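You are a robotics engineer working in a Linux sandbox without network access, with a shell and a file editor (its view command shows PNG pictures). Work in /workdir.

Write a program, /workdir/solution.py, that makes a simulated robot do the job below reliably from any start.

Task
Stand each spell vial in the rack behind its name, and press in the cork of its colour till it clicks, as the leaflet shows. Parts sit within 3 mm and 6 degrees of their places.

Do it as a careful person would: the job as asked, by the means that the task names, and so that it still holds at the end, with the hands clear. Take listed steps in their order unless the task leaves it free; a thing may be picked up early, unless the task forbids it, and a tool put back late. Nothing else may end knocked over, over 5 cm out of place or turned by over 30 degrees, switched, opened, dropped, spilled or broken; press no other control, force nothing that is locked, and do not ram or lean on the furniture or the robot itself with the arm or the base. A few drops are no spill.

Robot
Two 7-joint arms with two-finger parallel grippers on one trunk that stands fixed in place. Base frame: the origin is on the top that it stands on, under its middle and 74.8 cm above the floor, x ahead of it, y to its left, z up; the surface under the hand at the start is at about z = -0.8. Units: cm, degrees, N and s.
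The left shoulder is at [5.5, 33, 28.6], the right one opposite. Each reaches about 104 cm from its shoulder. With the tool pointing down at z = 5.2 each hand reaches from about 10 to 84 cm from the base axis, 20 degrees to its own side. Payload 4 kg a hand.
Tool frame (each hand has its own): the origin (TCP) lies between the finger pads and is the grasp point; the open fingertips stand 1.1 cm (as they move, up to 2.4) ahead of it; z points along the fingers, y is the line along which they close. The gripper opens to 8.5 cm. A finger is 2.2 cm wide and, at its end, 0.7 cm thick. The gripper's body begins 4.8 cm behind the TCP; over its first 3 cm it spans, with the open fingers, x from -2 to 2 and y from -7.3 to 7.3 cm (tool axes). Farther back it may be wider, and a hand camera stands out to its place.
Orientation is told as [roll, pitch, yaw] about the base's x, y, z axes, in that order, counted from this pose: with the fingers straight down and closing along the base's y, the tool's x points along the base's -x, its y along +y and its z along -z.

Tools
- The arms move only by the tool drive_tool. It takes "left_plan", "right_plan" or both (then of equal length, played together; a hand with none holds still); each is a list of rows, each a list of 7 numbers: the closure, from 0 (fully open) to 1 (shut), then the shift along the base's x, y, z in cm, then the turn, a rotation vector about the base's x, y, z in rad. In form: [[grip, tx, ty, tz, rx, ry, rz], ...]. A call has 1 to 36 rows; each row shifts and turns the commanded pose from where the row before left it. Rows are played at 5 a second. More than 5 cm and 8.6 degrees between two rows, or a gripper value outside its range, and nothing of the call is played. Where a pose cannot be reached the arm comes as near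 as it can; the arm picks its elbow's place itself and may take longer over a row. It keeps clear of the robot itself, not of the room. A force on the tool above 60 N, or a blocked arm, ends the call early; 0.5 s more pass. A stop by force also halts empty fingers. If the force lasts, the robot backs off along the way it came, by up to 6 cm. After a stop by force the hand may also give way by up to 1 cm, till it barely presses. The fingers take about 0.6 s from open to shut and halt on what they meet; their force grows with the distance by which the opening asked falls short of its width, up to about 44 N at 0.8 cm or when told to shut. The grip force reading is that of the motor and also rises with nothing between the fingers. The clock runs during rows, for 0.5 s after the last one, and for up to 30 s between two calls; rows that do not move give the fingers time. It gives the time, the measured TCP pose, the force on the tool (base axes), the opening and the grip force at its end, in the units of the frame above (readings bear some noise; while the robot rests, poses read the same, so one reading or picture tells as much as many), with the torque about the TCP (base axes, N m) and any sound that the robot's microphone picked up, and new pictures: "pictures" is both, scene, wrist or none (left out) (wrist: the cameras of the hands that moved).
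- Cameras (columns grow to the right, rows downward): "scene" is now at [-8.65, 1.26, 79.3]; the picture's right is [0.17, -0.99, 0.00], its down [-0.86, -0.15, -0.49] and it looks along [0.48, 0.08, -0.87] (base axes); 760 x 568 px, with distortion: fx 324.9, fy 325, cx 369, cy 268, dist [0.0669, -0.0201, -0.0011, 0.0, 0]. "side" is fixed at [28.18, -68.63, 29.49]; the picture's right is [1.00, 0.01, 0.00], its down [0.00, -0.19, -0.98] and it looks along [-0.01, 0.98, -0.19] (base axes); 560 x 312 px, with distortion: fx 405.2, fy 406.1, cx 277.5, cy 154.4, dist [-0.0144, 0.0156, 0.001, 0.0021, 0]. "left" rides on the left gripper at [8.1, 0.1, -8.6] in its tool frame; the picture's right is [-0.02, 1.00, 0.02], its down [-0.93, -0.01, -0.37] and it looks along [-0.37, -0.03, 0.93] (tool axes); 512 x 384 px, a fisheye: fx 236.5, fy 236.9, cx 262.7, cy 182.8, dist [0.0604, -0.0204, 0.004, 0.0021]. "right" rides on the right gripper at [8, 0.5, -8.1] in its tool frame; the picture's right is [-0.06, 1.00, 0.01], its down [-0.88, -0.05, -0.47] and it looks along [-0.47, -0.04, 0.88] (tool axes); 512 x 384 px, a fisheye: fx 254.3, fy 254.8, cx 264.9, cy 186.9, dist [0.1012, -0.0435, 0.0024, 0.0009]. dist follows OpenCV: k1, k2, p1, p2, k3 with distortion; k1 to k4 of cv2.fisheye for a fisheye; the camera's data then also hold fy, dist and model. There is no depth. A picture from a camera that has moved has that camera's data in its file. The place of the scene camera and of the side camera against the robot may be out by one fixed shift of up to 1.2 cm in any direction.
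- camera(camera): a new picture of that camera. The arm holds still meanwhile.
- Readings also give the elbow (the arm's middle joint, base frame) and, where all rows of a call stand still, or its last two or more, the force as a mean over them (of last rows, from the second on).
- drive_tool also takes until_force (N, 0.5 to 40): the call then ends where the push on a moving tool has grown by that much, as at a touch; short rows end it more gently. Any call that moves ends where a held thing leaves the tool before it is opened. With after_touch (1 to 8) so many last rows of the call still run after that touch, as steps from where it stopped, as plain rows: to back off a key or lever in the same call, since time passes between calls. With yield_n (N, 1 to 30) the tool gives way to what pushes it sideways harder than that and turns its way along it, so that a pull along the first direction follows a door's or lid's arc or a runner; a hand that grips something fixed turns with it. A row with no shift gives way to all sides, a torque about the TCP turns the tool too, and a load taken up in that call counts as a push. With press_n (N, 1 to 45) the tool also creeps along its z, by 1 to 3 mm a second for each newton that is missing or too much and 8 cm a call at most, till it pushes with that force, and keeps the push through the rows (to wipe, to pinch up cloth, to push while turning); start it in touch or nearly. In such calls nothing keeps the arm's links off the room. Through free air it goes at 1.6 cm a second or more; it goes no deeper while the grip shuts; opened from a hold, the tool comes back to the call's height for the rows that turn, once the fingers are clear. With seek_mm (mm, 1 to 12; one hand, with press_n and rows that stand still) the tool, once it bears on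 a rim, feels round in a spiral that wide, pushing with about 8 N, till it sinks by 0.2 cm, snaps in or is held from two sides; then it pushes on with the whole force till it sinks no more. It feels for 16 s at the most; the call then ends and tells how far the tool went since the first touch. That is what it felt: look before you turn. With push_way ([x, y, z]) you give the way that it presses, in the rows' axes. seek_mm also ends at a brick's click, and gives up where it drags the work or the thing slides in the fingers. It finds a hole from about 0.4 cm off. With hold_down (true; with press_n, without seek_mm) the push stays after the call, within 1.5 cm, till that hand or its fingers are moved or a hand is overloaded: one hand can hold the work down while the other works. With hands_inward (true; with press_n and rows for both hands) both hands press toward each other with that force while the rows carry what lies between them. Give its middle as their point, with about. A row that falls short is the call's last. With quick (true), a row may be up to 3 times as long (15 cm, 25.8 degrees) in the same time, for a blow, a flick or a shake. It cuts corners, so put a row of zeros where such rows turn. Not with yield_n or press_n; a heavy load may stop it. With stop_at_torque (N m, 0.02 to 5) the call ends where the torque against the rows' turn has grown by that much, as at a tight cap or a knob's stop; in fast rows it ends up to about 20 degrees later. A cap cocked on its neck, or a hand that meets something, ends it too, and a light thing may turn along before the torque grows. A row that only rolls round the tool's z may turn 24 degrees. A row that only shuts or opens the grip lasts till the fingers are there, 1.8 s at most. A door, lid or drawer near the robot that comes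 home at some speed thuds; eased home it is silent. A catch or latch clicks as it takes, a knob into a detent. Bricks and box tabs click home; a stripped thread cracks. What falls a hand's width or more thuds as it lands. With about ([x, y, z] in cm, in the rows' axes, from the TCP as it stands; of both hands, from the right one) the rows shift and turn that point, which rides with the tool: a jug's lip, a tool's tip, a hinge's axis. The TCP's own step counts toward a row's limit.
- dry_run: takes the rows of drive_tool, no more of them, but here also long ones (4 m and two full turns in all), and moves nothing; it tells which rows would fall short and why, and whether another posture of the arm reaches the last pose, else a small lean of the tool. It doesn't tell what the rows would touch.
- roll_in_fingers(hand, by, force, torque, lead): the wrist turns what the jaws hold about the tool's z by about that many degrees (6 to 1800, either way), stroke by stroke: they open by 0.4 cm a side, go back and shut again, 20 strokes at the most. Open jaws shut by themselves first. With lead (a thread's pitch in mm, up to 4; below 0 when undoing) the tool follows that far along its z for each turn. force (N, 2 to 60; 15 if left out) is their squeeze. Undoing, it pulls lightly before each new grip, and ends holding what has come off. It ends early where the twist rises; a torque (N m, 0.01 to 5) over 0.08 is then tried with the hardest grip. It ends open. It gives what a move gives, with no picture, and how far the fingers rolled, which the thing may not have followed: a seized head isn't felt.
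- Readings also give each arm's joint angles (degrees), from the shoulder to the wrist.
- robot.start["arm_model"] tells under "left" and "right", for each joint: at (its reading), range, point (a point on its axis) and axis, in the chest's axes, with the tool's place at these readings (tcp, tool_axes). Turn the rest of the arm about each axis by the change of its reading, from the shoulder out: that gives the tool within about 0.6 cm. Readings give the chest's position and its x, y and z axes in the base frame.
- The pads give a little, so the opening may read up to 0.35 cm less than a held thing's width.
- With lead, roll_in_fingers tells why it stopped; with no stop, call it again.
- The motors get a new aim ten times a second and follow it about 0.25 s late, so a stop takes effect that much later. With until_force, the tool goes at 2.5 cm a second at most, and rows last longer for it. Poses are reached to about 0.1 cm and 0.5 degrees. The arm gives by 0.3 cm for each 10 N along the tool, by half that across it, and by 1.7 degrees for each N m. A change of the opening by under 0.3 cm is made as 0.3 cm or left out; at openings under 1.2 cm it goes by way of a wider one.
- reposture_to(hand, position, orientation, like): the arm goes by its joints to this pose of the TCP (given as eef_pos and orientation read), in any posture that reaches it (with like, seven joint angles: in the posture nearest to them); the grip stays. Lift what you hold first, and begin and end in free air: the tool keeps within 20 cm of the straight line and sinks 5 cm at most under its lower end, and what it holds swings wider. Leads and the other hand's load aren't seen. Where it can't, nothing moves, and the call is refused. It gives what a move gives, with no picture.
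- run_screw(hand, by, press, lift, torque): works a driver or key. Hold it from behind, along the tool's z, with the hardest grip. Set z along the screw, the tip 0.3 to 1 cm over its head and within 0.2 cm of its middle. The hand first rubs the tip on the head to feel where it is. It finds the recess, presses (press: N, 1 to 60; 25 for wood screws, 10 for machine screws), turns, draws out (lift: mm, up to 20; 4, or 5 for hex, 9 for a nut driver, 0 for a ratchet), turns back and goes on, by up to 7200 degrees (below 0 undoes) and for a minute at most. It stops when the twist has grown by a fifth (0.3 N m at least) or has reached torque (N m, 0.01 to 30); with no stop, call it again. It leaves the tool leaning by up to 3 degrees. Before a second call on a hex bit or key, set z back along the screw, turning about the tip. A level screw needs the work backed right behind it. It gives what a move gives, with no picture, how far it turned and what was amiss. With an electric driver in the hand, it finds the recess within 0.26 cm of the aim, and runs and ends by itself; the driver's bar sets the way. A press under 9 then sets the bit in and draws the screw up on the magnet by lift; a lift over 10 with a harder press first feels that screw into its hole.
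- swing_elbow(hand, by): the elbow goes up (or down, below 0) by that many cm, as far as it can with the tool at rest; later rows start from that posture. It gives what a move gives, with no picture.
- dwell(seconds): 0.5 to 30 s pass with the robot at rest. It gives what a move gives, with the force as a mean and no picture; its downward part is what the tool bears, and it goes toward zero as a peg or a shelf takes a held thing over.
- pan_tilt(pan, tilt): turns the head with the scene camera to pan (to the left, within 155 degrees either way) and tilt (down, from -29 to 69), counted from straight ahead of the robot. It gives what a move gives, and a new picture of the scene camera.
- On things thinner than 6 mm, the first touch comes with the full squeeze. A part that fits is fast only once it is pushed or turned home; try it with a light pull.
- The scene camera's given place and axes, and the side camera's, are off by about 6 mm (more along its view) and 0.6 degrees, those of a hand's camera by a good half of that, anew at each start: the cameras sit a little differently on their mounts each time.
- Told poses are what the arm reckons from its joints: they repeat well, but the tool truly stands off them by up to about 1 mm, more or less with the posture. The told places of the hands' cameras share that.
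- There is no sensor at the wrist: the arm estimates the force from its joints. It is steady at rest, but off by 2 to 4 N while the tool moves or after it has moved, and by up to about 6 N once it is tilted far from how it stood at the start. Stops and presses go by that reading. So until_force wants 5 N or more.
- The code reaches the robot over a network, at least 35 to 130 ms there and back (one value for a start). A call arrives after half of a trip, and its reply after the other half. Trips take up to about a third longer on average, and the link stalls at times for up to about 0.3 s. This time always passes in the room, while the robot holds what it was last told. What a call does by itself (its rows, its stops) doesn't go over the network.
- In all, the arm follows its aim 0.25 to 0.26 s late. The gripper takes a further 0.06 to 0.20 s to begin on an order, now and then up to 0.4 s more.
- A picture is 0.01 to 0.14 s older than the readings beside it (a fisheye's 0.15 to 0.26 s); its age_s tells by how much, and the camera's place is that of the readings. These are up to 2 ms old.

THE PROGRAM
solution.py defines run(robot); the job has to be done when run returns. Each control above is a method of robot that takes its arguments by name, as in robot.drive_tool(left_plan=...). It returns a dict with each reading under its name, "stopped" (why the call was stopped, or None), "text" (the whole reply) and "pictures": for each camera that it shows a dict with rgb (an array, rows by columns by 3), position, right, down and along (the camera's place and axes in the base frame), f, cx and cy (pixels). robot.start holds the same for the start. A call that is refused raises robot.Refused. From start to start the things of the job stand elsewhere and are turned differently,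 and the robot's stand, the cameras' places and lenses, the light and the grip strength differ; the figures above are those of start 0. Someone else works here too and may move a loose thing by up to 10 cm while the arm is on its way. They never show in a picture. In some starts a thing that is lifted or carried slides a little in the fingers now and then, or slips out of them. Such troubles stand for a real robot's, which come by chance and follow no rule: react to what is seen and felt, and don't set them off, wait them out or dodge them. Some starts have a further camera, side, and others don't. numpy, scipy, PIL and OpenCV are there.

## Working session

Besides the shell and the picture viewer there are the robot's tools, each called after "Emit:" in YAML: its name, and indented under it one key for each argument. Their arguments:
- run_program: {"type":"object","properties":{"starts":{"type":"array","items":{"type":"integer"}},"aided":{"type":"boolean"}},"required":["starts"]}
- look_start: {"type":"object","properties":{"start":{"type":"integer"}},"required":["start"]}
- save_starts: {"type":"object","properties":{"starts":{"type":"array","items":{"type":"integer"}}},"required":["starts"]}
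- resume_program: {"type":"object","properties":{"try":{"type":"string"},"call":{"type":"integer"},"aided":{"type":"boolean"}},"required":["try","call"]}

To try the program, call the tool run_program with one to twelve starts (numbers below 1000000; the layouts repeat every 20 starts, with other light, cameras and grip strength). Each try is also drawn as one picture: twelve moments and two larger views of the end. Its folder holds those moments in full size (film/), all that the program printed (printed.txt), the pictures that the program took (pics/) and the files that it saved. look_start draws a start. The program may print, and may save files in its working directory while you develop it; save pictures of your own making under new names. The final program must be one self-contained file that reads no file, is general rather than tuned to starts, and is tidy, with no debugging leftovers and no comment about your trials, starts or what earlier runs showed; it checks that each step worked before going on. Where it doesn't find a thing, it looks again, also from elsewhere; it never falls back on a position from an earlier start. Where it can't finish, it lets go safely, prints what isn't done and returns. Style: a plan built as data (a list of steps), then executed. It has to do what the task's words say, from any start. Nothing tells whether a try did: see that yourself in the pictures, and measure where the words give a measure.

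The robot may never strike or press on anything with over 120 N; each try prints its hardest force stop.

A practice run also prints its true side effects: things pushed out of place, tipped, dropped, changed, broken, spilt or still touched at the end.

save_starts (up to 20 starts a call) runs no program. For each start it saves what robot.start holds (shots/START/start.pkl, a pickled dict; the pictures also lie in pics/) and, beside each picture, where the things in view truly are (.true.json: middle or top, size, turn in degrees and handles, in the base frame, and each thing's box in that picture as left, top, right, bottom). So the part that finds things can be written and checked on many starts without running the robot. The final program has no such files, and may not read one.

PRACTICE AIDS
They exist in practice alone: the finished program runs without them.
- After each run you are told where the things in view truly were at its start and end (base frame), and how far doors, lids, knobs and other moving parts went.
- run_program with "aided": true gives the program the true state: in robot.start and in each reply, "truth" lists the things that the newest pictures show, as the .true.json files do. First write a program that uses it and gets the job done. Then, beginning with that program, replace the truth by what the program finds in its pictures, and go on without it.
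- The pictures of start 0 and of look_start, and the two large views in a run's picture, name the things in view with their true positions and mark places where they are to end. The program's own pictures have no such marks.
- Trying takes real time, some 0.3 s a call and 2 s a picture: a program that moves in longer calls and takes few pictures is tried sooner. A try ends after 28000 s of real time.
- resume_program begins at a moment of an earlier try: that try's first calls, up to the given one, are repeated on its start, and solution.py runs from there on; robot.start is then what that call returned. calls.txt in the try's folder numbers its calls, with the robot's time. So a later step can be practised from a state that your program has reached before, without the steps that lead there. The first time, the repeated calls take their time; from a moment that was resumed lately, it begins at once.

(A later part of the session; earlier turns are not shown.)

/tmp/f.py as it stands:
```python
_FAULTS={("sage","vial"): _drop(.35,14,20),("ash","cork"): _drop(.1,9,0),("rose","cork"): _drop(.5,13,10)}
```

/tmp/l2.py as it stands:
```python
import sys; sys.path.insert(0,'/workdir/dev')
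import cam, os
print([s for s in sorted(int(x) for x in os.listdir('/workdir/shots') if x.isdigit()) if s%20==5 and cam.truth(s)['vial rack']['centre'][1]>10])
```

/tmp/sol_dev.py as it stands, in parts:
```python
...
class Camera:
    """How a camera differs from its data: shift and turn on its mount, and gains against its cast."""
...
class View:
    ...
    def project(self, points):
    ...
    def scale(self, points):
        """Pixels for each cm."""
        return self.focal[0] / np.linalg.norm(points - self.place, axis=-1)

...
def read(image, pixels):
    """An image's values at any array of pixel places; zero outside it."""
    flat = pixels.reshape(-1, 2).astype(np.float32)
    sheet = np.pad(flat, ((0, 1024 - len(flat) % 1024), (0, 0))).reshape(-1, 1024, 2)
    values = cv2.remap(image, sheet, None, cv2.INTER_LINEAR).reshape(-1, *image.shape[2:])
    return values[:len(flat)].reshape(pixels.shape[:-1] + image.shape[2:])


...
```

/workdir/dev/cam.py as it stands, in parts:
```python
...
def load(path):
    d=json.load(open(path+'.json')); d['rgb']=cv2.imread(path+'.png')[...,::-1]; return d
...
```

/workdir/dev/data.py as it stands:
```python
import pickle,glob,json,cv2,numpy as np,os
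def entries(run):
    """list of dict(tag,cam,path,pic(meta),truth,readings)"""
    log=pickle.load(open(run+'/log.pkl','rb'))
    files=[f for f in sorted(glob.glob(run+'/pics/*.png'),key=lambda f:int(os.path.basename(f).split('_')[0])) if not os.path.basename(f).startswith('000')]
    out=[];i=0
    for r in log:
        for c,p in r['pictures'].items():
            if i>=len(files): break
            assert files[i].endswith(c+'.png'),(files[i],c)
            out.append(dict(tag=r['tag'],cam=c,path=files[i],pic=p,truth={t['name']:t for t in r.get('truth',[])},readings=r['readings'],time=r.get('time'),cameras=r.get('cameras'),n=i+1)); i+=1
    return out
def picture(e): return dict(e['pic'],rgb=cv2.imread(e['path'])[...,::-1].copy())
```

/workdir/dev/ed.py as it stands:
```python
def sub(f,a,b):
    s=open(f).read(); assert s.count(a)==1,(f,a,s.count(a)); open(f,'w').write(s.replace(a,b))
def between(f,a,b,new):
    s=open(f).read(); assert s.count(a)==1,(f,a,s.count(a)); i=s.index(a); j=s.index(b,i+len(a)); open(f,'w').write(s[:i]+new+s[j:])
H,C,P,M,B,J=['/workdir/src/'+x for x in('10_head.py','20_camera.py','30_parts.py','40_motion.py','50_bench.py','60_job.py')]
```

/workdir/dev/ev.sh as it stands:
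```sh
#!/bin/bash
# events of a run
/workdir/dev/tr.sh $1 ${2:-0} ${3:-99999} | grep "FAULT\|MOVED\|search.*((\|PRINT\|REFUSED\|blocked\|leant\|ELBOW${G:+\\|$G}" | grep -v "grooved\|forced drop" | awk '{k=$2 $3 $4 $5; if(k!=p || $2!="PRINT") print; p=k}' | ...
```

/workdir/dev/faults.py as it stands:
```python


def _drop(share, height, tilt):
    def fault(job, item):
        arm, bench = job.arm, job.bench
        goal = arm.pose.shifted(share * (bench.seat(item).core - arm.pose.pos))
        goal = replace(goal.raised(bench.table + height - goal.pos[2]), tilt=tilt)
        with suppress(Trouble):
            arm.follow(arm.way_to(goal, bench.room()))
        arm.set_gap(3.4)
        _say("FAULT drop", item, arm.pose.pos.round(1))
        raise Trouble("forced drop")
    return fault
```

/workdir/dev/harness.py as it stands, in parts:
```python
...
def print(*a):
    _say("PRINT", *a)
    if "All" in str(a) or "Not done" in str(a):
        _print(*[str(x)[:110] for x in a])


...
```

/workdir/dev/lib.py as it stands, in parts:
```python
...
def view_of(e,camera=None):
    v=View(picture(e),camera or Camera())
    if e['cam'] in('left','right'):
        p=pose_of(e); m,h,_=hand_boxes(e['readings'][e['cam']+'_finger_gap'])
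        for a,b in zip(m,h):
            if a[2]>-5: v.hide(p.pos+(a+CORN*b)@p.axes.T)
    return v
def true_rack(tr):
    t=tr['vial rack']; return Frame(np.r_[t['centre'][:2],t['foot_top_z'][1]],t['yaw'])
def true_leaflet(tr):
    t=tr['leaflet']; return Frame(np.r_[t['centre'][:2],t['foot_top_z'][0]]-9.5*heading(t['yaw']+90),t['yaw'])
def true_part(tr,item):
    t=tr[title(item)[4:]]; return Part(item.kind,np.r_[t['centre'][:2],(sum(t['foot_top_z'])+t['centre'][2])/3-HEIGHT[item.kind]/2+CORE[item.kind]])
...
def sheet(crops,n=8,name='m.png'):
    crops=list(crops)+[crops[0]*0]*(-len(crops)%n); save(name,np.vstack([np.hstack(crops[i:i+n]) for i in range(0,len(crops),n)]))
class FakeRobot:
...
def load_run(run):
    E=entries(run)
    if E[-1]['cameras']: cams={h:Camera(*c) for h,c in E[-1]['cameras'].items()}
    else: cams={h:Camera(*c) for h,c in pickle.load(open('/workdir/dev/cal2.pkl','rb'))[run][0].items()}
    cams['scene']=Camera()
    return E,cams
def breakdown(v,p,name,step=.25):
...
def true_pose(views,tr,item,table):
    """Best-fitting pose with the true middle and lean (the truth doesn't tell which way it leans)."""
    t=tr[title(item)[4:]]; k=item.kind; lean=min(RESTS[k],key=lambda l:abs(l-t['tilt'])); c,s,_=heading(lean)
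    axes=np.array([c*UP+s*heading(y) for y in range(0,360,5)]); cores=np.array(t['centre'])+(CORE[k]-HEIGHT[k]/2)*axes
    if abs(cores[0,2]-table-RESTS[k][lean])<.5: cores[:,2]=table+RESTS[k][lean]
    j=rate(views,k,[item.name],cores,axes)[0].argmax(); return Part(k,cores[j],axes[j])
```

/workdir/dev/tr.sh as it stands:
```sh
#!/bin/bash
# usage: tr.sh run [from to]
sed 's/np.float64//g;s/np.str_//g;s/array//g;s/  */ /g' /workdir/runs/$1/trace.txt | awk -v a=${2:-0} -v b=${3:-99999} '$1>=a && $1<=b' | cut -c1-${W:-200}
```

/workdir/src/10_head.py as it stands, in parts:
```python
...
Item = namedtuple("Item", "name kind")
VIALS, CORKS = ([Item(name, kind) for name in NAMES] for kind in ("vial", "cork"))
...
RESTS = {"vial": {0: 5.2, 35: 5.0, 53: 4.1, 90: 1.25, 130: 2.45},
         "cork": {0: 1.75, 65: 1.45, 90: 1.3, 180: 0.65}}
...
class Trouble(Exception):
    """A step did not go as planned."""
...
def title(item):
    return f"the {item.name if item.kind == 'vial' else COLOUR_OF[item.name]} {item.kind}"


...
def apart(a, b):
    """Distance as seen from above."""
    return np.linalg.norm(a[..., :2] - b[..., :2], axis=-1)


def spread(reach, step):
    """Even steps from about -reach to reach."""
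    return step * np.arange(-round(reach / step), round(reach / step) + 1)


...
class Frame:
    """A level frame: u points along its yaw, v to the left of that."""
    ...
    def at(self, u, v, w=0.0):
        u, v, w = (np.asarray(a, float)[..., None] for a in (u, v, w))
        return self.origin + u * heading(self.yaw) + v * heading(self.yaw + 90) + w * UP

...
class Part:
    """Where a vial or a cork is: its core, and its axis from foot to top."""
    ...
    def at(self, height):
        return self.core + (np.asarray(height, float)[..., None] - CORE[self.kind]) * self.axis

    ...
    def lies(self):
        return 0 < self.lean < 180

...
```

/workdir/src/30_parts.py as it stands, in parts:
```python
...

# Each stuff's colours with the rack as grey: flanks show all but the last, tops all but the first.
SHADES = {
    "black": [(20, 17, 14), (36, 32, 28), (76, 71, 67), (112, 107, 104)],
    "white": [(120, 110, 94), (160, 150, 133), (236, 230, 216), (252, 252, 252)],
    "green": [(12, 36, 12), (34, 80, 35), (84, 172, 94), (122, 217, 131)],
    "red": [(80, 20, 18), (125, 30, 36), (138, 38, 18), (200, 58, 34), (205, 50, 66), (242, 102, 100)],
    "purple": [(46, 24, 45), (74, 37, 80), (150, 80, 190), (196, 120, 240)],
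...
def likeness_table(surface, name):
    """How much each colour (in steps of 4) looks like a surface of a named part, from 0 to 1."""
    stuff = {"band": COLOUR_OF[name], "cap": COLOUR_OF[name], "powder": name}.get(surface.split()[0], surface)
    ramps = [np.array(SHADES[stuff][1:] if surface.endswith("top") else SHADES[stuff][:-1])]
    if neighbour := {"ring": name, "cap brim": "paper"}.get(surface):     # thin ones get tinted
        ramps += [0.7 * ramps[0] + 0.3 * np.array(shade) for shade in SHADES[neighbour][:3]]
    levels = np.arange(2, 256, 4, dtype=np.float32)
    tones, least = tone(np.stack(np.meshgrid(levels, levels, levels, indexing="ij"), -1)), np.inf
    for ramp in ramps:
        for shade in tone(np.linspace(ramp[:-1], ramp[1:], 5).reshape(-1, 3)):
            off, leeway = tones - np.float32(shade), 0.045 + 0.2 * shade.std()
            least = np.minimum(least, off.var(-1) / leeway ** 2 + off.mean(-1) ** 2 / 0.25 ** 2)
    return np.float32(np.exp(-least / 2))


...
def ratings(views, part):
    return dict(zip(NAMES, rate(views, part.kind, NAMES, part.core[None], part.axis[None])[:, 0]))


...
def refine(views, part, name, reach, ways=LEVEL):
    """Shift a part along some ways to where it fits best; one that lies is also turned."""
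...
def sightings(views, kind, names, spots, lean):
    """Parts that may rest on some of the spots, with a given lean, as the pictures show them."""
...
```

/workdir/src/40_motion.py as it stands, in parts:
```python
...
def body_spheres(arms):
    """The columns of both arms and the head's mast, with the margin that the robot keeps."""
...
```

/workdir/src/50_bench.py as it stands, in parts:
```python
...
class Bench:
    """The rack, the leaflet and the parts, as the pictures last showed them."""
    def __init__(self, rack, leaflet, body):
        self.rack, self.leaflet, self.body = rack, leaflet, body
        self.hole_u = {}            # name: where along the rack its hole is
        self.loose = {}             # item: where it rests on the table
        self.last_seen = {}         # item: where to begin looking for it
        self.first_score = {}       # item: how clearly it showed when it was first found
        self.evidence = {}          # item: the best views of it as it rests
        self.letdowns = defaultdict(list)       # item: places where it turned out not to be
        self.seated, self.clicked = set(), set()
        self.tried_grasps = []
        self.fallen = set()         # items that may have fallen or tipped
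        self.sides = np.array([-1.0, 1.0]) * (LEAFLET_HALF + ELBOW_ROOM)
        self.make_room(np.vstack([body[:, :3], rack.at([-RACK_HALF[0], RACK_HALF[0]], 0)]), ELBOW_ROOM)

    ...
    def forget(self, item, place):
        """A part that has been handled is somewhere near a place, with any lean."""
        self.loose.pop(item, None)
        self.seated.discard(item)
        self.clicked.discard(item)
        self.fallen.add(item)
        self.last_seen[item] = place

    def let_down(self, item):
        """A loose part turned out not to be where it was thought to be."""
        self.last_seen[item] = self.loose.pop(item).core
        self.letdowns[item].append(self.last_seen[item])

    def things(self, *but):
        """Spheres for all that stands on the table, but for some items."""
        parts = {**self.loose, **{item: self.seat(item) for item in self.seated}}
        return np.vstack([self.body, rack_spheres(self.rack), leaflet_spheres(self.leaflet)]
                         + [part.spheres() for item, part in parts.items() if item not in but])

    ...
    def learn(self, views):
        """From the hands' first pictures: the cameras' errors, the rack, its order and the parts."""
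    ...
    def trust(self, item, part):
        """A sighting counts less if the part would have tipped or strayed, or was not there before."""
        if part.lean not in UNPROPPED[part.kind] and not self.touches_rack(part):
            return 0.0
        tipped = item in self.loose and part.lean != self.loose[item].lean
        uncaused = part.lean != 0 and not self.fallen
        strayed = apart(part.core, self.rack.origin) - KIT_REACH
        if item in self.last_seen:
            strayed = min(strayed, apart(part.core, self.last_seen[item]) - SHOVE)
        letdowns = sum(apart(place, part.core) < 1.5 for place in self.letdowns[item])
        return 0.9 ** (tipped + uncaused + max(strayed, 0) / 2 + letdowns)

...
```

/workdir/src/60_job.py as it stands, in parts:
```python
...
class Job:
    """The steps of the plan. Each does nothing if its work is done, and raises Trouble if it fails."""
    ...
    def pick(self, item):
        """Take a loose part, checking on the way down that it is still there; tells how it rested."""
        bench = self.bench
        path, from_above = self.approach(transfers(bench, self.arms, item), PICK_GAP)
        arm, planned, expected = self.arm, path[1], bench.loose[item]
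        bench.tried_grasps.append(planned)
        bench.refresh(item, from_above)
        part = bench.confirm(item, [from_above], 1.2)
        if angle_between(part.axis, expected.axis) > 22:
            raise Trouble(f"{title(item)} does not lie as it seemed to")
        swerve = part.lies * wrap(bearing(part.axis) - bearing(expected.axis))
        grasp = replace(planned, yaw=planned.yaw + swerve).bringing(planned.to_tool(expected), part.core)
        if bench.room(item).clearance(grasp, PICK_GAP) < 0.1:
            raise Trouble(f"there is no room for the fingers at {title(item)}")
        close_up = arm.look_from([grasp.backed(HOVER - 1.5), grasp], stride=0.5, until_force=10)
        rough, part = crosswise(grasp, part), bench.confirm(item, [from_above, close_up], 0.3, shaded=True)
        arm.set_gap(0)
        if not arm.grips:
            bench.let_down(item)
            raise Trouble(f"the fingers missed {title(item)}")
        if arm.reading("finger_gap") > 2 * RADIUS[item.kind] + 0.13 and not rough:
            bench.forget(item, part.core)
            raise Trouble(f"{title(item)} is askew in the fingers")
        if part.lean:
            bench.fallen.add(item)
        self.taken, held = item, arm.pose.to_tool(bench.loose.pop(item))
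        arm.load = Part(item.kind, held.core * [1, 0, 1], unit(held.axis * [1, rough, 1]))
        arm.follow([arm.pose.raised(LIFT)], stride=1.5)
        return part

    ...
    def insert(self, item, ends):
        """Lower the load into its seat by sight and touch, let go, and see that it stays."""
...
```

Emit:
run_program:
  starts: [64020,388873,607736,3145]
  aided: true

```text
start 64020: the program ran to its end; ended at 1311 s after 648 calls; force stops 0; side effects: none; picture: runs/048_start64020/film.png
truly, at the start (base frame, cm): salt vial middle [28.2, 35.5, 3.4], turned -138.0 degrees; ash vial middle [46.6, -9.9, 3.4], turned -94.0 degrees; sage vial middle [20.3, 30.4, 3.4], turned 67.0 degrees; rose vial middle [17.6, 1.4, 3.4], turned 91.0 degrees; lavender vial middle [48.6, 35.0, 3.4], turned -146.0 degrees; marigold vial middle [38.4, -16.5, 3.4], turned 162.0 degrees; black cork middle [18.8, 13.3, 0.9], turned -99.0 degrees; white cork middle [39.6, 28.3, 0.9], turned -112.0 degrees; green cork middle [26.7, -8.1, 0.9], turned -114.0 degrees; red cork middle [27.9, 4.6, 0.9], turned -86.0 degrees; purple cork middle [46.1, 13.9, 0.9], turned -90.0 degrees; yellow cork middle [44.5, 4.4, 0.9], turned 30.0 degrees; vial rack middle [36.7, 9.5, 1.5], turned -97.0 degrees; leaflet middle [63.5, 3.8, 12.9], turned -97.0 degrees
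truly, at the end (base frame, cm): salt vial middle [39.8, 21.7, 4.4], turned 172.0 degrees; ash vial middle [39.2, 16.7, 4.4], turned -158.0 degrees; sage vial middle [38.6, 11.8, 4.4], turned 3.0 degrees; rose vial middle [38.0, 6.8, 4.4], turned 39.0 degrees; lavender vial middle [37.4, 1.9, 4.4], turned -53.0 degrees; marigold vial middle [36.7, -3.1, 4.4], turned -130.0 degrees; black cork middle [39.8, 21.7, 8.3], turned -154.0 degrees; white cork middle [39.2, 16.7, 8.3], turned -5.0 degrees; green cork middle [38.6, 11.8, 8.3], turned -167.0 degrees; red cork middle [38.0, 6.8, 8.3], turned -97.0 degrees; purple cork middle [37.4, 1.9, 8.3], turned -135.0 degrees; yellow cork middle [36.7, -3.1, 8.3], turned -24.0 degrees
All vials stand corked in the rack.

start 388873: the program ran to its end; ended at 1073 s after 564 calls; force stops 0; side effects: none; picture: runs/048_start388873/film.png
truly, at the start (base frame, cm): salt vial middle [23.4, 20.4, 3.1], turned -68.0 degrees; ash vial middle [36.9, -34.4, 3.1], turned -130.0 degrees; sage vial middle [22.4, 31.6, 3.1], turned -155.0 degrees; rose vial middle [28.7, -30.1, 3.1], turned -75.0 degrees; lavender vial middle [34.8, 19.9, 3.1], turned -98.0 degrees; marigold vial middle [22.2, -26.2, 3.1], turned 83.0 degrees; black cork middle [21.0, -6.1, 0.5], turned -94.0 degrees; white cork middle [25.0, 1.4, 0.5], turned -1.0 degrees; green cork middle [21.6, -15.4, 0.5], turned -92.0 degrees; red cork middle [23.3, 9.6, 0.5], turned -130.0 degrees; purple cork middle [42.2, 0.0, 0.5], turned -112.0 degrees; yellow cork middle [40.2, -18.3, 0.5], turned 84.0 degrees; leaflet middle [57.1, -6.9, 12.6], turned -100.0 degrees; vial rack middle [32.2, -3.3, 1.1], turned -102.0 degrees
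truly, at the end (base frame, cm): salt vial middle [36.3, 8.5, 4.1], turned -72.0 degrees; ash vial middle [35.3, 3.7, 4.1], turned 121.0 degrees; sage vial middle [34.2, -1.3, 4.1], turned -8.0 degrees; rose vial middle [33.2, -6.1, 4.1], turned -19.0 degrees; lavender vial middle [32.2, -11.0, 4.1], turned -69.0 degrees; marigold vial middle [31.2, -15.9, 4.1], turned 155.0 degrees; black cork middle [36.3, 8.5, 8.0], turned -51.0 degrees; white cork middle [35.3, 3.7, 8.0], turned 49.0 degrees; green cork middle [34.2, -1.3, 8.0], turned -48.0 degrees; red cork middle [33.2, -6.1, 8.0], turned -123.0 degrees; purple cork middle [32.2, -11.0, 8.0], turned -163.0 degrees; yellow cork middle [31.2, -15.9, 8.0], turned 39.0 degrees
All vials stand corked in the rack.

start 607736: the program ran to its end; ended at 3771 s after 1368 calls; force stops 0; side effects: none; picture: runs/048_start607736/film.png
truly, at the start (base frame, cm): salt vial middle [31.8, 27.7, 2.8], turned -87.0 degrees; ash vial middle [40.8, -27.5, 2.8], turned 161.0 degrees; sage vial middle [28.1, 23.8, 2.8], turned -76.0 degrees; rose vial middle [28.1, -18.3, 2.8], turned -124.0 degrees; lavender vial middle [44.1, 18.6, 2.8], turned -49.0 degrees; marigold vial middle [39.7, -15.9, 2.8], turned -86.0 degrees; black cork middle [18.0, -3.2, 0.2], turned -51.0 degrees; white cork middle [19.1, 20.5, 0.2], turned -79.0 degrees; green cork middle [21.4, 2.7, 0.2], turned -93.0 degrees; red cork middle [24.5, 8.9, 0.2], turned -101.0 degrees; purple cork middle [44.2, -3.7, 0.2], turned 173.0 degrees; yellow cork middle [43.5, -10.0, 0.2], turned -13.0 degrees; leaflet middle [58.3, 0.7, 12.3], turned -97.0 degrees; vial rack middle [32.4, 2.3, 0.8], turned -96.0 degrees; votive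 candle middle [37.2, -48.6, 0.8], turned -102.0 degrees; candle cup middle [27.4, -48.0, 0.2], turned -126.0 degrees
truly, at the end (base frame, cm): salt vial middle [35.3, 14.6, 3.8], turned -95.0 degrees; ash vial middle [34.7, 9.6, 3.8], turned 133.0 degrees; sage vial middle [34.2, 4.7, 3.8], turned 0.0 degrees; rose vial middle [33.8, -0.4, 3.8], turned 14.0 degrees; lavender vial middle [33.3, -5.3, 3.8], turned -4.0 degrees; marigold vial middle [32.7, -10.3, 3.8], turned -18.0 degrees; black cork middle [35.3, 14.6, 7.7], turned -16.0 degrees; white cork middle [34.7, 9.6, 7.7], turned 115.0 degrees; green cork middle [34.2, 4.7, 7.7], turned -145.0 degrees; red cork middle [18.4, 11.9, 0.3], turned 141.0 degrees; purple cork middle [33.3, -5.3, 7.7], turned 122.0 degrees; yellow cork middle [32.7, -10.3, 7.7], turned -71.0 degrees
Not done: the red cork is not in its place; the red cork has not clicked

start 3145: the program ran to its end; ended at 3234 s after 1453 calls; force stops 0; side effects: none; picture: runs/048_start3145/film.png
truly, at the start (base frame, cm): salt vial middle [13.8, 45.5, 2.8], turned 117.0 degrees; ash vial middle [37.4, 3.2, 2.8], turned 92.0 degrees; sage vial middle [22.0, 40.7, 2.8], turned -163.0 degrees; rose vial middle [18.7, -1.2, 2.8], turned -64.0 degrees; lavender vial middle [31.4, 50.3, 2.8], turned -96.0 degrees; marigold vial middle [32.2, 1.8, 2.8], turned 131.0 degrees; black cork middle [16.0, 16.3, 0.2], turned -68.0 degrees; white cork middle [14.5, 34.9, 0.2], turned -61.0 degrees; green cork middle [20.4, 9.5, 0.2], turned -81.0 degrees; red cork middle [14.1, 30.2, 0.2], turned -93.0 degrees; purple cork middle [39.6, 23.9, 0.2], turned -111.0 degrees; yellow cork middle [38.9, 18.0, 0.2], turned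 -96.0 degrees; vial rack middle [31.2, 22.4, 0.8], turned -91.0 degrees; leaflet middle [53.1, 29.8, 12.3], turned -77.0 degrees; candle cup middle [37.5, -28.5, 0.2], turned -105.0 degrees; votive candle middle [50.7, -29.7, 0.8], turned -22.0 degrees
truly, at the end (base frame, cm): salt vial middle [33.1, 34.9, 3.8], turned 44.0 degrees; ash vial middle [32.9, 29.9, 3.8], turned 33.0 degrees; sage vial middle [32.8, 24.9, 3.8], turned 161.0 degrees; rose vial middle [32.7, 19.9, 3.8], turned -124.0 degrees; lavender vial middle [32.6, 14.9, 3.8], turned -39.0 degrees; marigold vial middle [32.5, 9.9, 3.8], turned -169.0 degrees; black cork middle [33.1, 34.9, 7.6], turned -26.0 degrees; white cork middle [32.9, 29.9, 7.6], turned 176.0 degrees; green cork middle [32.8, 24.9, 7.6], turned -134.0 degrees; red cork middle [11.7, 31.1, 0.3], turned -121.0 degrees; purple cork middle [32.6, 14.9, 7.6], turned -103.0 degrees; yellow cork middle [32.5, 9.9, 7.6], turned -53.0 degrees
Not done: the red cork is not in its place; the red cork has not clicked
```

Emit:
save_starts:
  starts: [4005,4025,4045,4065,4085,4105,4125,4145,4165,4185,4205,4225]

```text
shots/4005: start.pkl, pics/000_scene.true.json, pics/000_right.true.json, pics/000_left.true.json, pics/000_side.true.json
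shots/4025: start.pkl, pics/000_scene.true.json, pics/000_right.true.json, pics/000_left.true.json, pics/000_side.true.json
shots/4045: start.pkl, pics/000_scene.true.json, pics/000_right.true.json, pics/000_left.true.json, pics/000_side.true.json
shots/4065: start.pkl, pics/000_scene.true.json, pics/000_right.true.json, pics/000_left.true.json, pics/000_side.true.json
shots/4085: start.pkl, pics/000_scene.true.json, pics/000_right.true.json, pics/000_left.true.json, pics/000_side.true.json
shots/4105: start.pkl, pics/000_scene.true.json, pics/000_right.true.json, pics/000_left.true.json, pics/000_side.true.json
shots/4125: start.pkl, pics/000_scene.true.json, pics/000_right.true.json, pics/000_left.true.json, pics/000_side.true.json
shots/4145: start.pkl, pics/000_scene.true.json, pics/000_right.true.json, pics/000_left.true.json, pics/000_side.true.json
shots/4165: start.pkl, pics/000_scene.true.json, pics/000_right.true.json, pics/000_left.true.json, pics/000_side.true.json
shots/4185: start.pkl, pics/000_scene.true.json, pics/000_right.true.json, pics/000_left.true.json, pics/000_side.true.json
shots/4205: start.pkl, pics/000_scene.true.json, pics/000_right.true.json, pics/000_left.true.json, pics/000_side.true.json
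shots/4225: start.pkl, pics/000_scene.true.json, pics/000_right.true.json, pics/000_left.true.json, pics/000_side.true.json
```

```bash
cd /workdir && cat src/[1-6]*.py > solution.py; python /tmp/l2.py; for s in 607736 3145; do echo "== $s"; t=$(grep "FAULT.*rose" runs/048_start$s/trace.txt | awk '{print $1}'); C=120 G="picked rose" dev/ev.sh 048_start$s $t | grep "rose\|red cork\|PRINT" | head -26; done
```

```text
[1085, 1145, 3105, 3145, 3225, 3285, 3345, 4065, 4085, 4145, 4205]
== 607736
1430.7 FAULT drop rose cork [29.2 4.2 12.1]
1438.2 PRINT recover: the red cork has left the fingers
1453.5 search rose cork 4.3s [26.2, 4.3, 0.8], 0, 0, 1.0, err [-0.38 -0.08 -0.01] tilt 90
1471.9 picked rose cork right [26.3 4.3 5.4] -8 0 gap 2.63 q [ 60. 36. -2. 110. 2. 34. 109.]
1548.3 PRINT fit: the red cork does not go into its place
1629.2 search rose cork 9.0s [19.7, 3.3, 0.8], 0, 0, 0.78, err [-0.34 -0.04 -0.01] tilt 90
1651.1 PRINT fit: the red cork is askew in the fingers
1689.4 search rose cork 7.3s [19.8, 3.1, 0.8], 0, 0, 0.75, err [-0.23 -0.1 -0.01] tilt 90
1711.3 PRINT fit: the red cork is askew in the fingers
1752.6 search rose cork 7.5s [19.7, 3.3, 0.8], 0, 0, 0.8, err [-0.45 -0.08 -0.01] tilt 90
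1775.5 picked rose cork right [20.1 3.4 5.4] -72 0 gap 2.45 q [ 72. 34. 5. 116. -6. 31. 44.]
1850.4 PRINT fit: the red cork does not go into its place
1880.3 search rose cork 4.3s [19.3, 2.5, 0.4], 90, -54, 0.77, err [ 0.04 -0.11 0.09] tilt 90
1907.9 picked rose cork right [19.4 2.5 4.9] 125 0 gap 2.66 q [ 89. 35. 28. 120. -31. 32. -94.]
1944.2 search rose cork 4.1s [16.6, 9.5, 0.8], 0, 0, 0.93, err [ 0.46 -0.29 -0.01] tilt 65
1960.8 PRINT fit: the red cork is askew in the fingers
1970.2 MOVED red cork [16.1, 9.8, 0.3] -> [15.8, 9.3, 0.2] tilt 65 f.pick.approach
2091.5 search rose cork 4.0s [16.2, 8.9, 0.8], 0, 0, 0.86, err [ 0.41 -0.35 0.09] tilt 65
2107.9 PRINT fit: the red cork is askew in the fingers
2139.4 search rose cork 4.2s [16.3, 8.9, 0.8], 0, 0, 0.94, err [ 0.38 -0.51 0.09] tilt 65
2158.3 PRINT fit: the red cork is askew in the fingers
2190.0 search rose cork 4.1s [16.5, 8.9, 0.8], 0, 0, 0.89, err [ 0.35 -0.43 0.09] tilt 65
2216.7 PRINT fit: the red cork is askew in the fingers
2245.4 search rose cork 3.9s [16.5, 8.8, 0.8], 0, 0, 0.92, err [ 0.36 -0.39 -0.01] tilt 65
2260.3 PRINT fit: the red cork is askew in the fingers
2294.9 search rose cork 4.3s [16.7, 8.5, 0.8], 0, 0, 0.92, err [ 0.47 -0.46 0.09] tilt 65
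== 3145
 889.8 FAULT drop rose cork [14.6 29.8 5.3]
 894.4 PRINT recover: the red cork has left the fingers
 907.3 MOVED red cork [12.0, 31.1, 0.3] -> [11.8, 30.8, 0.3] tilt 90 f.pick
 918.8 PRINT recover: the white cork has left the fingers
1695.1 PRINT fit: the red cork is not to be found
2670.1 search rose cork 19.8s [12.7, 30.6, -0.3], 180, 0, 0.7, err [ 0.94 -0.19 -0.09] tilt 90
2741.7 PRINT fit: the fingers missed the red cork
3181.0 PRINT fit: the red cork is not to be found
3233.8 PRINT Not done: the red cork is not in its place; the red cork has not clicked
```

```bash
cd /workdir && cat > /tmp/k1.py <<'EOF'
import sys; sys.path.insert(0,'/workdir/dev')
from lib import *
E,cams=load_run('/workdir/runs/048_start607736'); it=Item('rose','cork'); T=[]
table=E[5]['truth']['vial rack']['foot_top_z'][0]
for t in (1453.5,1629.2,1944.2,2139.4):
    k=max(i for i,e in enumerate(E) if e['time']<=t+.1); es=E[k-2:k+3]; V=[view_of(e,cams[e['cam']]) for e in es]
    tr=next(e['truth'] for e in es[::-1][1:] if 'red cork' in e['truth']); p=true_pose(V,tr,it,table); p=refine(V[:3],p,'rose',.3)
    up=refine(V[:3],Part('cork',np.r_[p.core[:2],table+1.75]),'rose',.9)
    print(t,p.lean,'true',[round(float(ratings([v],p)['rose']),2) for v in V],'%.2f'%ratings(V[:3],p)['rose'],'upright',[round(float(ratings([v],up)['rose']),2) for v in V],'%.2f'%ratings(V[:3],up)['rose'])
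    print('   ',breakdown(V[3],p,'rose'))
    for v in V:
        z=55/v.scale(p.core); c=v.project(p.at(1.2)); M=np.array([[z,0,120-z*c[0]],[0,z,120-z*c[1]]]); T.append(cv2.warpAffine(v.raw*v.camera.gains,M,(240,240),flags=cv2.INTER_CUBIC))
sheet(T,5,'k1.png')
EOF
python /tmp/k1.py
```

```text
1453.5 90 true [0.0, 0.82, 0.82, 0.86, 0.95] 0.86 upright [0.0, 0.97, 0.94, 0.98, 0.9] 1.00
    cap top w11 c0.85 l0.91 [182  55  52]/[178 130  94] | cap w12 c0.83 l0.60 [238  79  84]/[155 117  81] | plug w2 c0.95 l0.77 [222 150 107]/[65 42 34]
1629.2 90 true [0.78, 0.66, 0.82, 0.64, 1.04] 0.82 upright [0.9, 0.8, 0.97, 0.81, 0.98] 0.96
    cap top w11 c0.86 l0.89 [204  67  64]/[215 166 112] | cap w13 c0.85 l0.33 [247  98 103]/[242 221 158] | plug w2 c0.38 l0.59 [247 212 151]/[249 244 188]
1944.2 65 true [0.77, 0.15, 0.75, 0.65, 1.0] 0.79 upright [0.98, 0.01, 0.83, 0.52, 0.62] 0.94
    cap w16 c0.85 l0.51 [241  83  88]/[209 178 121] | plug w7 c0.39 l0.93 [205 152  99]/[168 144  97]
2139.4 65 true [0.83, 0.16, 0.83, 0.82, 1.03] 0.86 upright [0.98, 0.17, 0.91, 0.62, 0.55] 0.95
    cap top w4 c0.83 l0.93 [241  88  87]/[245 187 136] | cap w15 c0.83 l0.63 [227  75  78]/[205 158 109] | plug w5 c0.45 l0.91 [189 130  84]/[174 146  95]
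```

View /workdir/pics/k1.png

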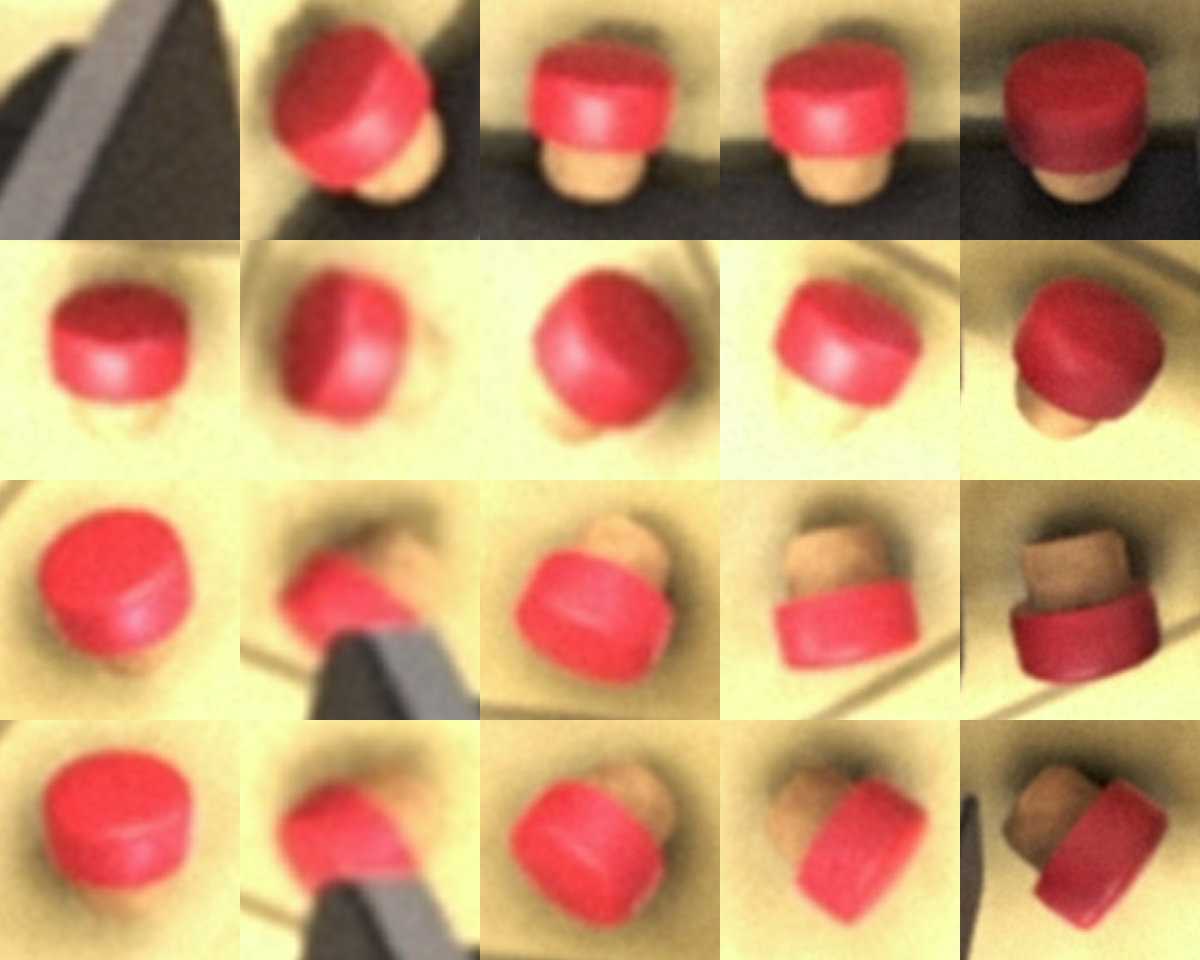

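```bash
cd /workdir && cat > /tmp/k2.py <<'EOF'
import sys; sys.path.insert(0,'/workdir/dev')
from lib import *
cases=[]
for lp in sorted(glob.glob('/workdir/runs/0[1-4]*/log.pkl')):
    run=os.path.dirname(lp)
    try: E,cams=load_run(run)
    except Exception: continue
    table=next((e['truth']['vial rack']['foot_top_z'][0] for e in E if 'vial rack' in e['truth']),None); seen=[]
    for key,g in itertools.groupby(E,lambda e:('find' in e['tag'][0] and 'survey' not in e['tag'][0],e['tag'][1])):
        g=list(g)[:3]
        if not key[0] or not key[1] or key[1][1]!='cork' or len(g)<3: continue
        it=Item(*key[1]); ts=[e['truth'][title(it)[4:]] for e in g if title(it)[4:] in e['truth']]
        if len(ts)<2 or ts[-1]['centre'][2]>table+2 or apart(np.array(ts[0]['centre']),np.array(ts[-1]['centre']))>.15: continue
        c=np.array(ts[-1]['centre'])
        if sum(i==it and apart(c,o)<1.5 for i,o in seen)>=2: continue
        seen.append((it,c)); cases.append((run[-15:],it.name,ts[-1],table,g,{h:(c.mount,c.gains) for h,c in cams.items()}))
pickle.dump(cases,open('/tmp/corks.pkl','wb'))
from collections import Counter
print(len(cases),Counter((c[1],min(RESTS['cork'],key=lambda l:abs(l-c[2]['tilt']))) for c in cases))
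EOF
python /tmp/k2.py
cat > /tmp/k3.py <<'EOF'
import sys; sys.path.insert(0,'/workdir/dev')
import lib
from lib import *
src=open('/workdir/src/30_parts.py').read(); mode=sys.argv[1]
line='''SHADES[stuff][1:] if surface.endswith("top") else SHADES[stuff][:-1]'''
if 'B' in mode: src=src.replace(line,'SHADES[stuff] if surface=="cap" else '+line)
if 'P' in mode: src=src.replace(line,'SHADES[stuff] if surface=="plug" else '+line)
if 'C' in mode: src=src.replace('(205, 50, 66), (242','(205, 50, 66), (245, 65, 82), (242')
exec(src,lib.__dict__); out=[]
for run,name,t,table,g,cams in pickle.load(open('/tmp/corks.pkl','rb')):
    V=[view_of(e,Camera(*cams[e['cam']])) for e in g]; lean=min(RESTS['cork'],key=lambda l:abs(l-t['tilt']))
    spots=Frame(np.r_[t['centre'][:2],table],0).at(*np.meshgrid(spread(1,.45),spread(1,.45))).reshape(-1,3)
    S={l:max([lib.ratings(V,p)[name] for p in lib.sightings(V,'cork',[name],spots,l)],default=0) for l in RESTS['cork']}
    good=max(s for l,s in S.items() if (l==lean or {l,lean}=={65,90})); bad=max(s for l,s in S.items() if not(l==lean or {l,lean}=={65,90}))
    out.append((good-bad,max(S,key=S.get)==lean,run[-9:],name,lean,max(S,key=S.get)))
m=np.array([o[0] for o in out]); up=np.array([o[4]==0 for o in out])
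print(mode,'exact',sum(o[1] for o in out),'of',len(out),'gross wrong',(m<0).sum(),'margins up',np.percentile(m[up],[0,10,50]).round(2),'tipped',np.percentile(m[~up],[0,10,50]).round(2))
print('  ',[(round(float(o[0]),2),*o[3:]) for o in sorted(out) if o[0]<0.0])
EOF
time (python /tmp/k3.py A & python /tmp/k3.py B; wait)
```

```text
204 Counter({('rose', 0): 28, ('ash', 0): 26, ('rose', 90): 24, ('lavender', 0): 16, ('lavender', 90): 15, ('ash', 90): 11, ('rose', 180): 10, ('ash', 180): 9, ('rose', 65): 9, ('lavender', 65): 8, ('lavender', 180): 7, ('salt', 90): 7, ('salt', 65): 6, ('salt', 0): 6, ('ash', 65): 5, ('marigold', 0): 4, ('sage', 180): 3, ('marigold', 65): 3, ('marigold', 180): 2, ('marigold', 90): 2, ('salt', 180): 1, ('sage', 90): 1, ('sage', 0): 1})
A exact 174 of 204 gross wrong 22 margins up [-0.36 -0.02  0.14] tipped [-0.51  0.    0.24]
   [(-0.51, 'lavender', 180, 90), (-0.38, 'lavender', 90, 180), (-0.36, 'lavender', 0, 180), (-0.36, 'lavender', 0, 90), (-0.35, 'lavender', 0, 90), (-0.18, 'lavender', 0, 90), (-0.17, 'rose', 65, 0), (-0.14, 'rose', 90, 0), (-0.13, 'marigold', 180, 90), (-0.11, 'marigold', 0, 65), (-0.1, 'rose', 0, 65), (-0.1, 'lavender', 180, 90), (-0.06, 'ash', 180, 90), (-0.06, 'rose', 0, 65), (-0.05, 'rose', 65, 0), (-0.04, 'rose', 90, 0), (-0.03, 'rose', 0, 65), (-0.02, 'rose', 0, 65), (-0.01, 'rose', 65, 0), (-0.01, 'rose', 90, 0), (-0.01, 'rose', 0, 65), (-0.0, 'rose', 0, 65)]
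B exact 182 of 204 gross wrong 13 margins up [-0.37  0.02  0.11] tipped [-0.51  0.03  0.28]
   [(-0.51, 'lavender', 180, 90), (-0.38, 'lavender', 90, 180), (-0.37, 'lavender', 0, 180), (-0.36, 'lavender', 0, 90), (-0.34, 'lavender', 0, 90), (-0.17, 'lavender', 0, 90), (-0.14, 'marigold', 180, 90), (-0.13, 'marigold', 0, 65), (-0.11, 'lavender', 180, 90), (-0.06, 'ash', 180, 90), (-0.01, 'rose', 0, 65), (-0.01, 'rose', 0, 65), (-0.01, 'rose', 65, 0)]
real	2m9.829s
user	3m58.595s
sys	0m1.249s
```

```bash
cd /workdir && (python /tmp/k3.py BC & python /tmp/k3.py BPC; wait)
```

```text
BC exact 182 of 204 gross wrong 13 margins up [-0.37  0.02  0.11] tipped [-0.51  0.03  0.28]
   [(-0.51, 'lavender', 180, 90), (-0.38, 'lavender', 90, 180), (-0.37, 'lavender', 0, 180), (-0.36, 'lavender', 0, 90), (-0.34, 'lavender', 0, 90), (-0.17, 'lavender', 0, 90), (-0.14, 'marigold', 180, 90), (-0.13, 'marigold', 0, 65), (-0.11, 'lavender', 180, 90), (-0.06, 'ash', 180, 90), (-0.03, 'rose', 0, 65), (-0.02, 'rose', 0, 65), (-0.02, 'rose', 0, 65)]
BPC exact 182 of 204 gross wrong 13 margins up [-0.36  0.02  0.11] tipped [-0.52  0.03  0.27]
   [(-0.52, 'lavender', 180, 90), (-0.38, 'lavender', 90, 180), (-0.36, 'lavender', 0, 180), (-0.35, 'lavender', 0, 90), (-0.34, 'lavender', 0, 90), (-0.17, 'lavender', 0, 90), (-0.13, 'marigold', 180, 90), (-0.13, 'marigold', 0, 65), (-0.12, 'lavender', 180, 90), (-0.04, 'ash', 180, 90), (-0.03, 'rose', 0, 65), (-0.02, 'rose', 0, 65), (-0.02, 'rose', 0, 65)]
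```

```bash
cd /workdir && cat > /tmp/e.py <<'EOF'
import sys; sys.path.insert(0,'/workdir/dev')
from ed import *
sub(P,'''    ramps = [np.array(SHADES[stuff][1:] if surface.endswith("top") else SHADES[stuff][:-1])]
''','''    shades = np.array(SHADES[stuff])
    ramps = [shades if surface == "cap" else shades[1:] if surface.endswith("top") else shades[:-1]]
''')
sub(P,'''tops all but the first.
''','''tops all but the first.
# A cap's flank may show any, as it faces the light when the cork lies.
''')
sub(B,'''# item: places where it turned out not to be''','''# item: (place, lean) at which it turned out not to rest''')
between(B,'''    def let_down(self, item):''','''
    def things(''','''    def let_down(self, item, askew=False):
        """A loose part is not where it was thought to be or, if askew, does not lean as it seemed to."""
        part = self.loose.pop(item)
        self.last_seen[item] = part.core
        self.letdowns[item] += [(part.core, lean) for lean in ([part.lean] if askew else RESTS[item.kind])]
        if askew:
            self.fallen.add(item)
''')
sub(B,'''sum(apart(place, part.core) < 1.5 for place in self.letdowns[item])''','''sum(apart(spot, part.core) < 1.5 and lean == part.lean for spot, lean in self.letdowns[item])''')
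sub(J,'''            bench.forget(item, part.core)
            raise Trouble(f"{title(item)} is askew''','''            bench.let_down(item, askew=True)
            raise Trouble(f"{title(item)} is askew''')
EOF
python /tmp/e.py; awk 'length>110' src/*.py
cat > /tmp/k4.py <<'EOF'
import sys; sys.path.insert(0,'/workdir/dev')
import lib
from lib import *
if sys.argv[1]=='old': exec(open('/workdir/old/src9/30_parts.py').read(),lib.__dict__)
runs={r.split('start')[1]:r for r in sorted(os.listdir('/workdir/runs')) if r[:3]>='015' and os.path.exists(f'/workdir/runs/{r}/log.pkl')}
body=body_spheres(Job(FakeRobot(0)).arms); n=0; miss=[]; wrong=[]; S=[]
for run in runs.values():
    E=entries('/workdir/runs/'+run); E=[e for e in E if 'look_at_rack' in e['tag'][0] or e['cam']=='scene']; tr={}
    for e in E[::-1]: tr.update(e['truth'])
    cams={h:Camera() for h in('left','right')}; V=[view_of(e,cams[e['cam']]) for e in E if e['cam']!='scene']
    if len(V)<6: continue
    b=Bench(true_rack(tr),true_leaflet(tr),body); b.learn(V); n+=1
    for it in VIALS+CORKS:
        if it not in b.loose: miss.append((run[9:],*it))
        elif title(it)[4:] in tr and apart(b.loose[it].core,true_part(tr,it).core)>1: wrong.append((run[9:],*it,round(float(b.first_score[it]),2)))
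        elif it in CORKS: S.append(b.first_score[it])
print(sys.argv[1],n,'miss',miss,'wrong',wrong,np.percentile(S,[0,2,10,50]).round(2))
EOF
time (python /tmp/k4.py old & python /tmp/k4.py new; wait)
```

```text
        letdowns = sum(apart(spot, part.core) < 1.5 and lean == part.lean for spot, lean in self.letdowns[item])
old 43 miss [] wrong [] [0.77 0.82 0.89 1.01]
new 43 miss [] wrong [] [0.79 0.84 0.92 1.02]
real	7m45.664s
user	15m7.327s
sys	0m1.275s
```

```bash
cd /workdir && cat > /tmp/e.py <<'EOF'
import sys; sys.path.insert(0,'/workdir/dev')
from ed import *
sub(B,'''sum(apart(spot, part.core) < 1.5 and lean == part.lean for spot, lean in self.letdowns[item])''','''sum(apart(place, part.core) < 1.5 and lean == part.lean
                       for place, lean in self.letdowns[item])''')
EOF
python /tmp/e.py; awk 'length>110' src/*.py; echo '_FAULTS={("ash","cork"): _drop(.1,9,0),("rose","cork"): _drop(.5,13,10),("marigold","cork"): _drop(.1,10,15)}' > /tmp/f.py; cat src/[1-6]*.py dev/faults.py /tmp/f.py dev/harness.py > solution.py
```

```text
(no output)
```

Emit:
run_program:
  starts: [607736,441194,733357]
  aided: true

```text
start 607736: the program ran to its end; ended at 1242 s after 600 calls; force stops 0; side effects: none; picture: runs/050_start607736/film.png
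truly, at the start (base frame, cm): salt vial middle [31.8, 27.7, 2.8], turned -87.0 degrees; ash vial middle [40.8, -27.5, 2.8], turned 161.0 degrees; sage vial middle [28.1, 23.8, 2.8], turned -76.0 degrees; rose vial middle [28.1, -18.3, 2.8], turned -124.0 degrees; lavender vial middle [44.1, 18.6, 2.8], turned -49.0 degrees; marigold vial middle [39.7, -15.9, 2.8], turned -86.0 degrees; black cork middle [18.0, -3.2, 0.2], turned -51.0 degrees; white cork middle [19.1, 20.5, 0.2], turned -79.0 degrees; green cork middle [21.4, 2.7, 0.2], turned -93.0 degrees; red cork middle [24.5, 8.9, 0.2], turned -101.0 degrees; purple cork middle [44.2, -3.7, 0.2], turned 173.0 degrees; yellow cork middle [43.5, -10.0, 0.2], turned -13.0 degrees; leaflet middle [58.3, 0.7, 12.3], turned -97.0 degrees; vial rack middle [32.4, 2.3, 0.8], turned -96.0 degrees; votive candle middle [37.2, -48.6, 0.8], turned -102.0 degrees; candle cup middle [27.4, -48.0, 0.2], turned -126.0 degrees
truly, at the end (base frame, cm): salt vial middle [35.3, 14.5, 3.8], turned -95.0 degrees; ash vial middle [34.7, 9.6, 3.8], turned 133.0 degrees; sage vial middle [34.3, 4.6, 3.8], turned -127.0 degrees; rose vial middle [33.7, -0.3, 3.8], turned -56.0 degrees; lavender vial middle [33.2, -5.3, 3.8], turned -5.0 degrees; marigold vial middle [32.7, -10.3, 3.8], turned -13.0 degrees; black cork middle [35.3, 14.5, 7.7], turned -30.0 degrees; white cork middle [34.7, 9.6, 7.7], turned -135.0 degrees; green cork middle [34.3, 4.6, 7.7], turned -141.0 degrees; red cork middle [33.7, -0.3, 7.7], turned 169.0 degrees; purple cork middle [33.2, -5.3, 7.7], turned 96.0 degrees; yellow cork middle [32.7, -10.3, 7.7], turned -111.0 degrees
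All vials stand corked in the rack.

start 441194: the program ran to its end; ended at 1103 s after 530 calls; force stops 0; side effects: none; picture: runs/050_start441194/film.png
truly, at the start (base frame, cm): salt vial middle [18.9, 32.6, 3.1], turned -118.0 degrees; ash vial middle [31.6, -14.2, 3.1], turned -18.0 degrees; sage vial middle [30.7, 33.8, 3.1], turned -81.0 degrees; rose vial middle [17.8, -13.9, 3.1], turned -132.0 degrees; lavender vial middle [42.5, 32.8, 3.1], turned -90.0 degrees; marigold vial middle [43.9, -14.7, 3.1], turned -117.0 degrees; black cork middle [20.9, 13.6, 0.6], turned -102.0 degrees; white cork middle [27.2, 26.1, 0.6], turned 114.0 degrees; green cork middle [20.4, -3.4, 0.6], turned 65.0 degrees; red cork middle [27.8, 7.3, 0.6], turned 4.0 degrees; purple cork middle [48.2, 20.1, 0.6], turned -130.0 degrees; yellow cork middle [46.8, 3.7, 0.6], turned -67.0 degrees; vial rack middle [35.0, 9.5, 1.2], turned -92.0 degrees; leaflet middle [61.6, 13.6, 12.6], turned -91.0 degrees
truly, at the end (base frame, cm): salt vial middle [37.0, 22.0, 4.1], turned 115.0 degrees; ash vial middle [36.8, 17.0, 4.1], turned -77.0 degrees; sage vial middle [36.7, 12.0, 4.1], turned -74.0 degrees; rose vial middle [36.5, 7.0, 4.1], turned -71.0 degrees; lavender vial middle [36.3, 2.0, 4.1], turned 10.0 degrees; marigold vial middle [36.1, -3.0, 4.1], turned -57.0 degrees; black cork middle [37.0, 22.0, 8.0], turned -149.0 degrees; white cork middle [36.8, 17.0, 8.0], turned -4.0 degrees; green cork middle [36.7, 12.0, 8.0], turned 4.0 degrees; red cork middle [36.5, 7.0, 8.0], turned -50.0 degrees; purple cork middle [36.3, 2.0, 8.0], turned 155.0 degrees; yellow cork middle [36.1, -3.0, 8.0], turned -69.0 degrees
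All vials stand corked in the rack.

start 733357: the program ran to its end; ended at 1018 s after 528 calls; force stops 0; side effects: none; picture: runs/050_start733357/film.png
truly, at the start (base frame, cm): salt vial middle [19.2, 27.4, 3.0], turned -97.0 degrees; ash vial middle [38.8, -26.2, 3.0], turned -110.0 degrees; sage vial middle [28.7, 24.9, 3.0], turned 128.0 degrees; rose vial middle [25.6, -23.7, 3.0], turned -52.0 degrees; lavender vial middle [48.6, 25.5, 3.0], turned -88.0 degrees; marigold vial middle [34.5, -16.7, 3.0], turned -150.0 degrees; black cork middle [20.6, -1.7, 0.4], turned -111.0 degrees; white cork middle [19.3, 8.7, 0.4], turned -106.0 degrees; green cork middle [24.9, -4.3, 0.4], turned -43.0 degrees; red cork middle [28.0, 16.5, 0.4], turned 125.0 degrees; purple cork middle [45.8, 15.2, 0.4], turned -102.0 degrees; yellow cork middle [46.2, 3.0, 0.4], turned -114.0 degrees; leaflet middle [60.0, -2.1, 12.5], turned -99.0 degrees; vial rack middle [36.2, 4.1, 1.0], turned -94.0 degrees
truly, at the end (base frame, cm): salt vial middle [38.7, 16.5, 4.0], turned 151.0 degrees; ash vial middle [38.4, 11.5, 4.0], turned -157.0 degrees; sage vial middle [38.0, 6.5, 4.0], turned 69.0 degrees; rose vial middle [37.7, 1.5, 4.0], turned 10.0 degrees; lavender vial middle [37.3, -3.5, 4.0], turned -87.0 degrees; marigold vial middle [37.0, -8.5, 4.0], turned -93.0 degrees; black cork middle [38.7, 16.5, 7.8], turned -64.0 degrees; white cork middle [38.4, 11.5, 7.8], turned 62.0 degrees; green cork middle [38.0, 6.5, 7.8], turned -103.0 degrees; red cork middle [37.7, 1.5, 7.8], turned 180.0 degrees; purple cork middle [37.3, -3.5, 7.8], turned -146.0 degrees; yellow cork middle [37.0, -8.5, 7.8], turned -139.0 degrees
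All vials stand corked in the rack.
```

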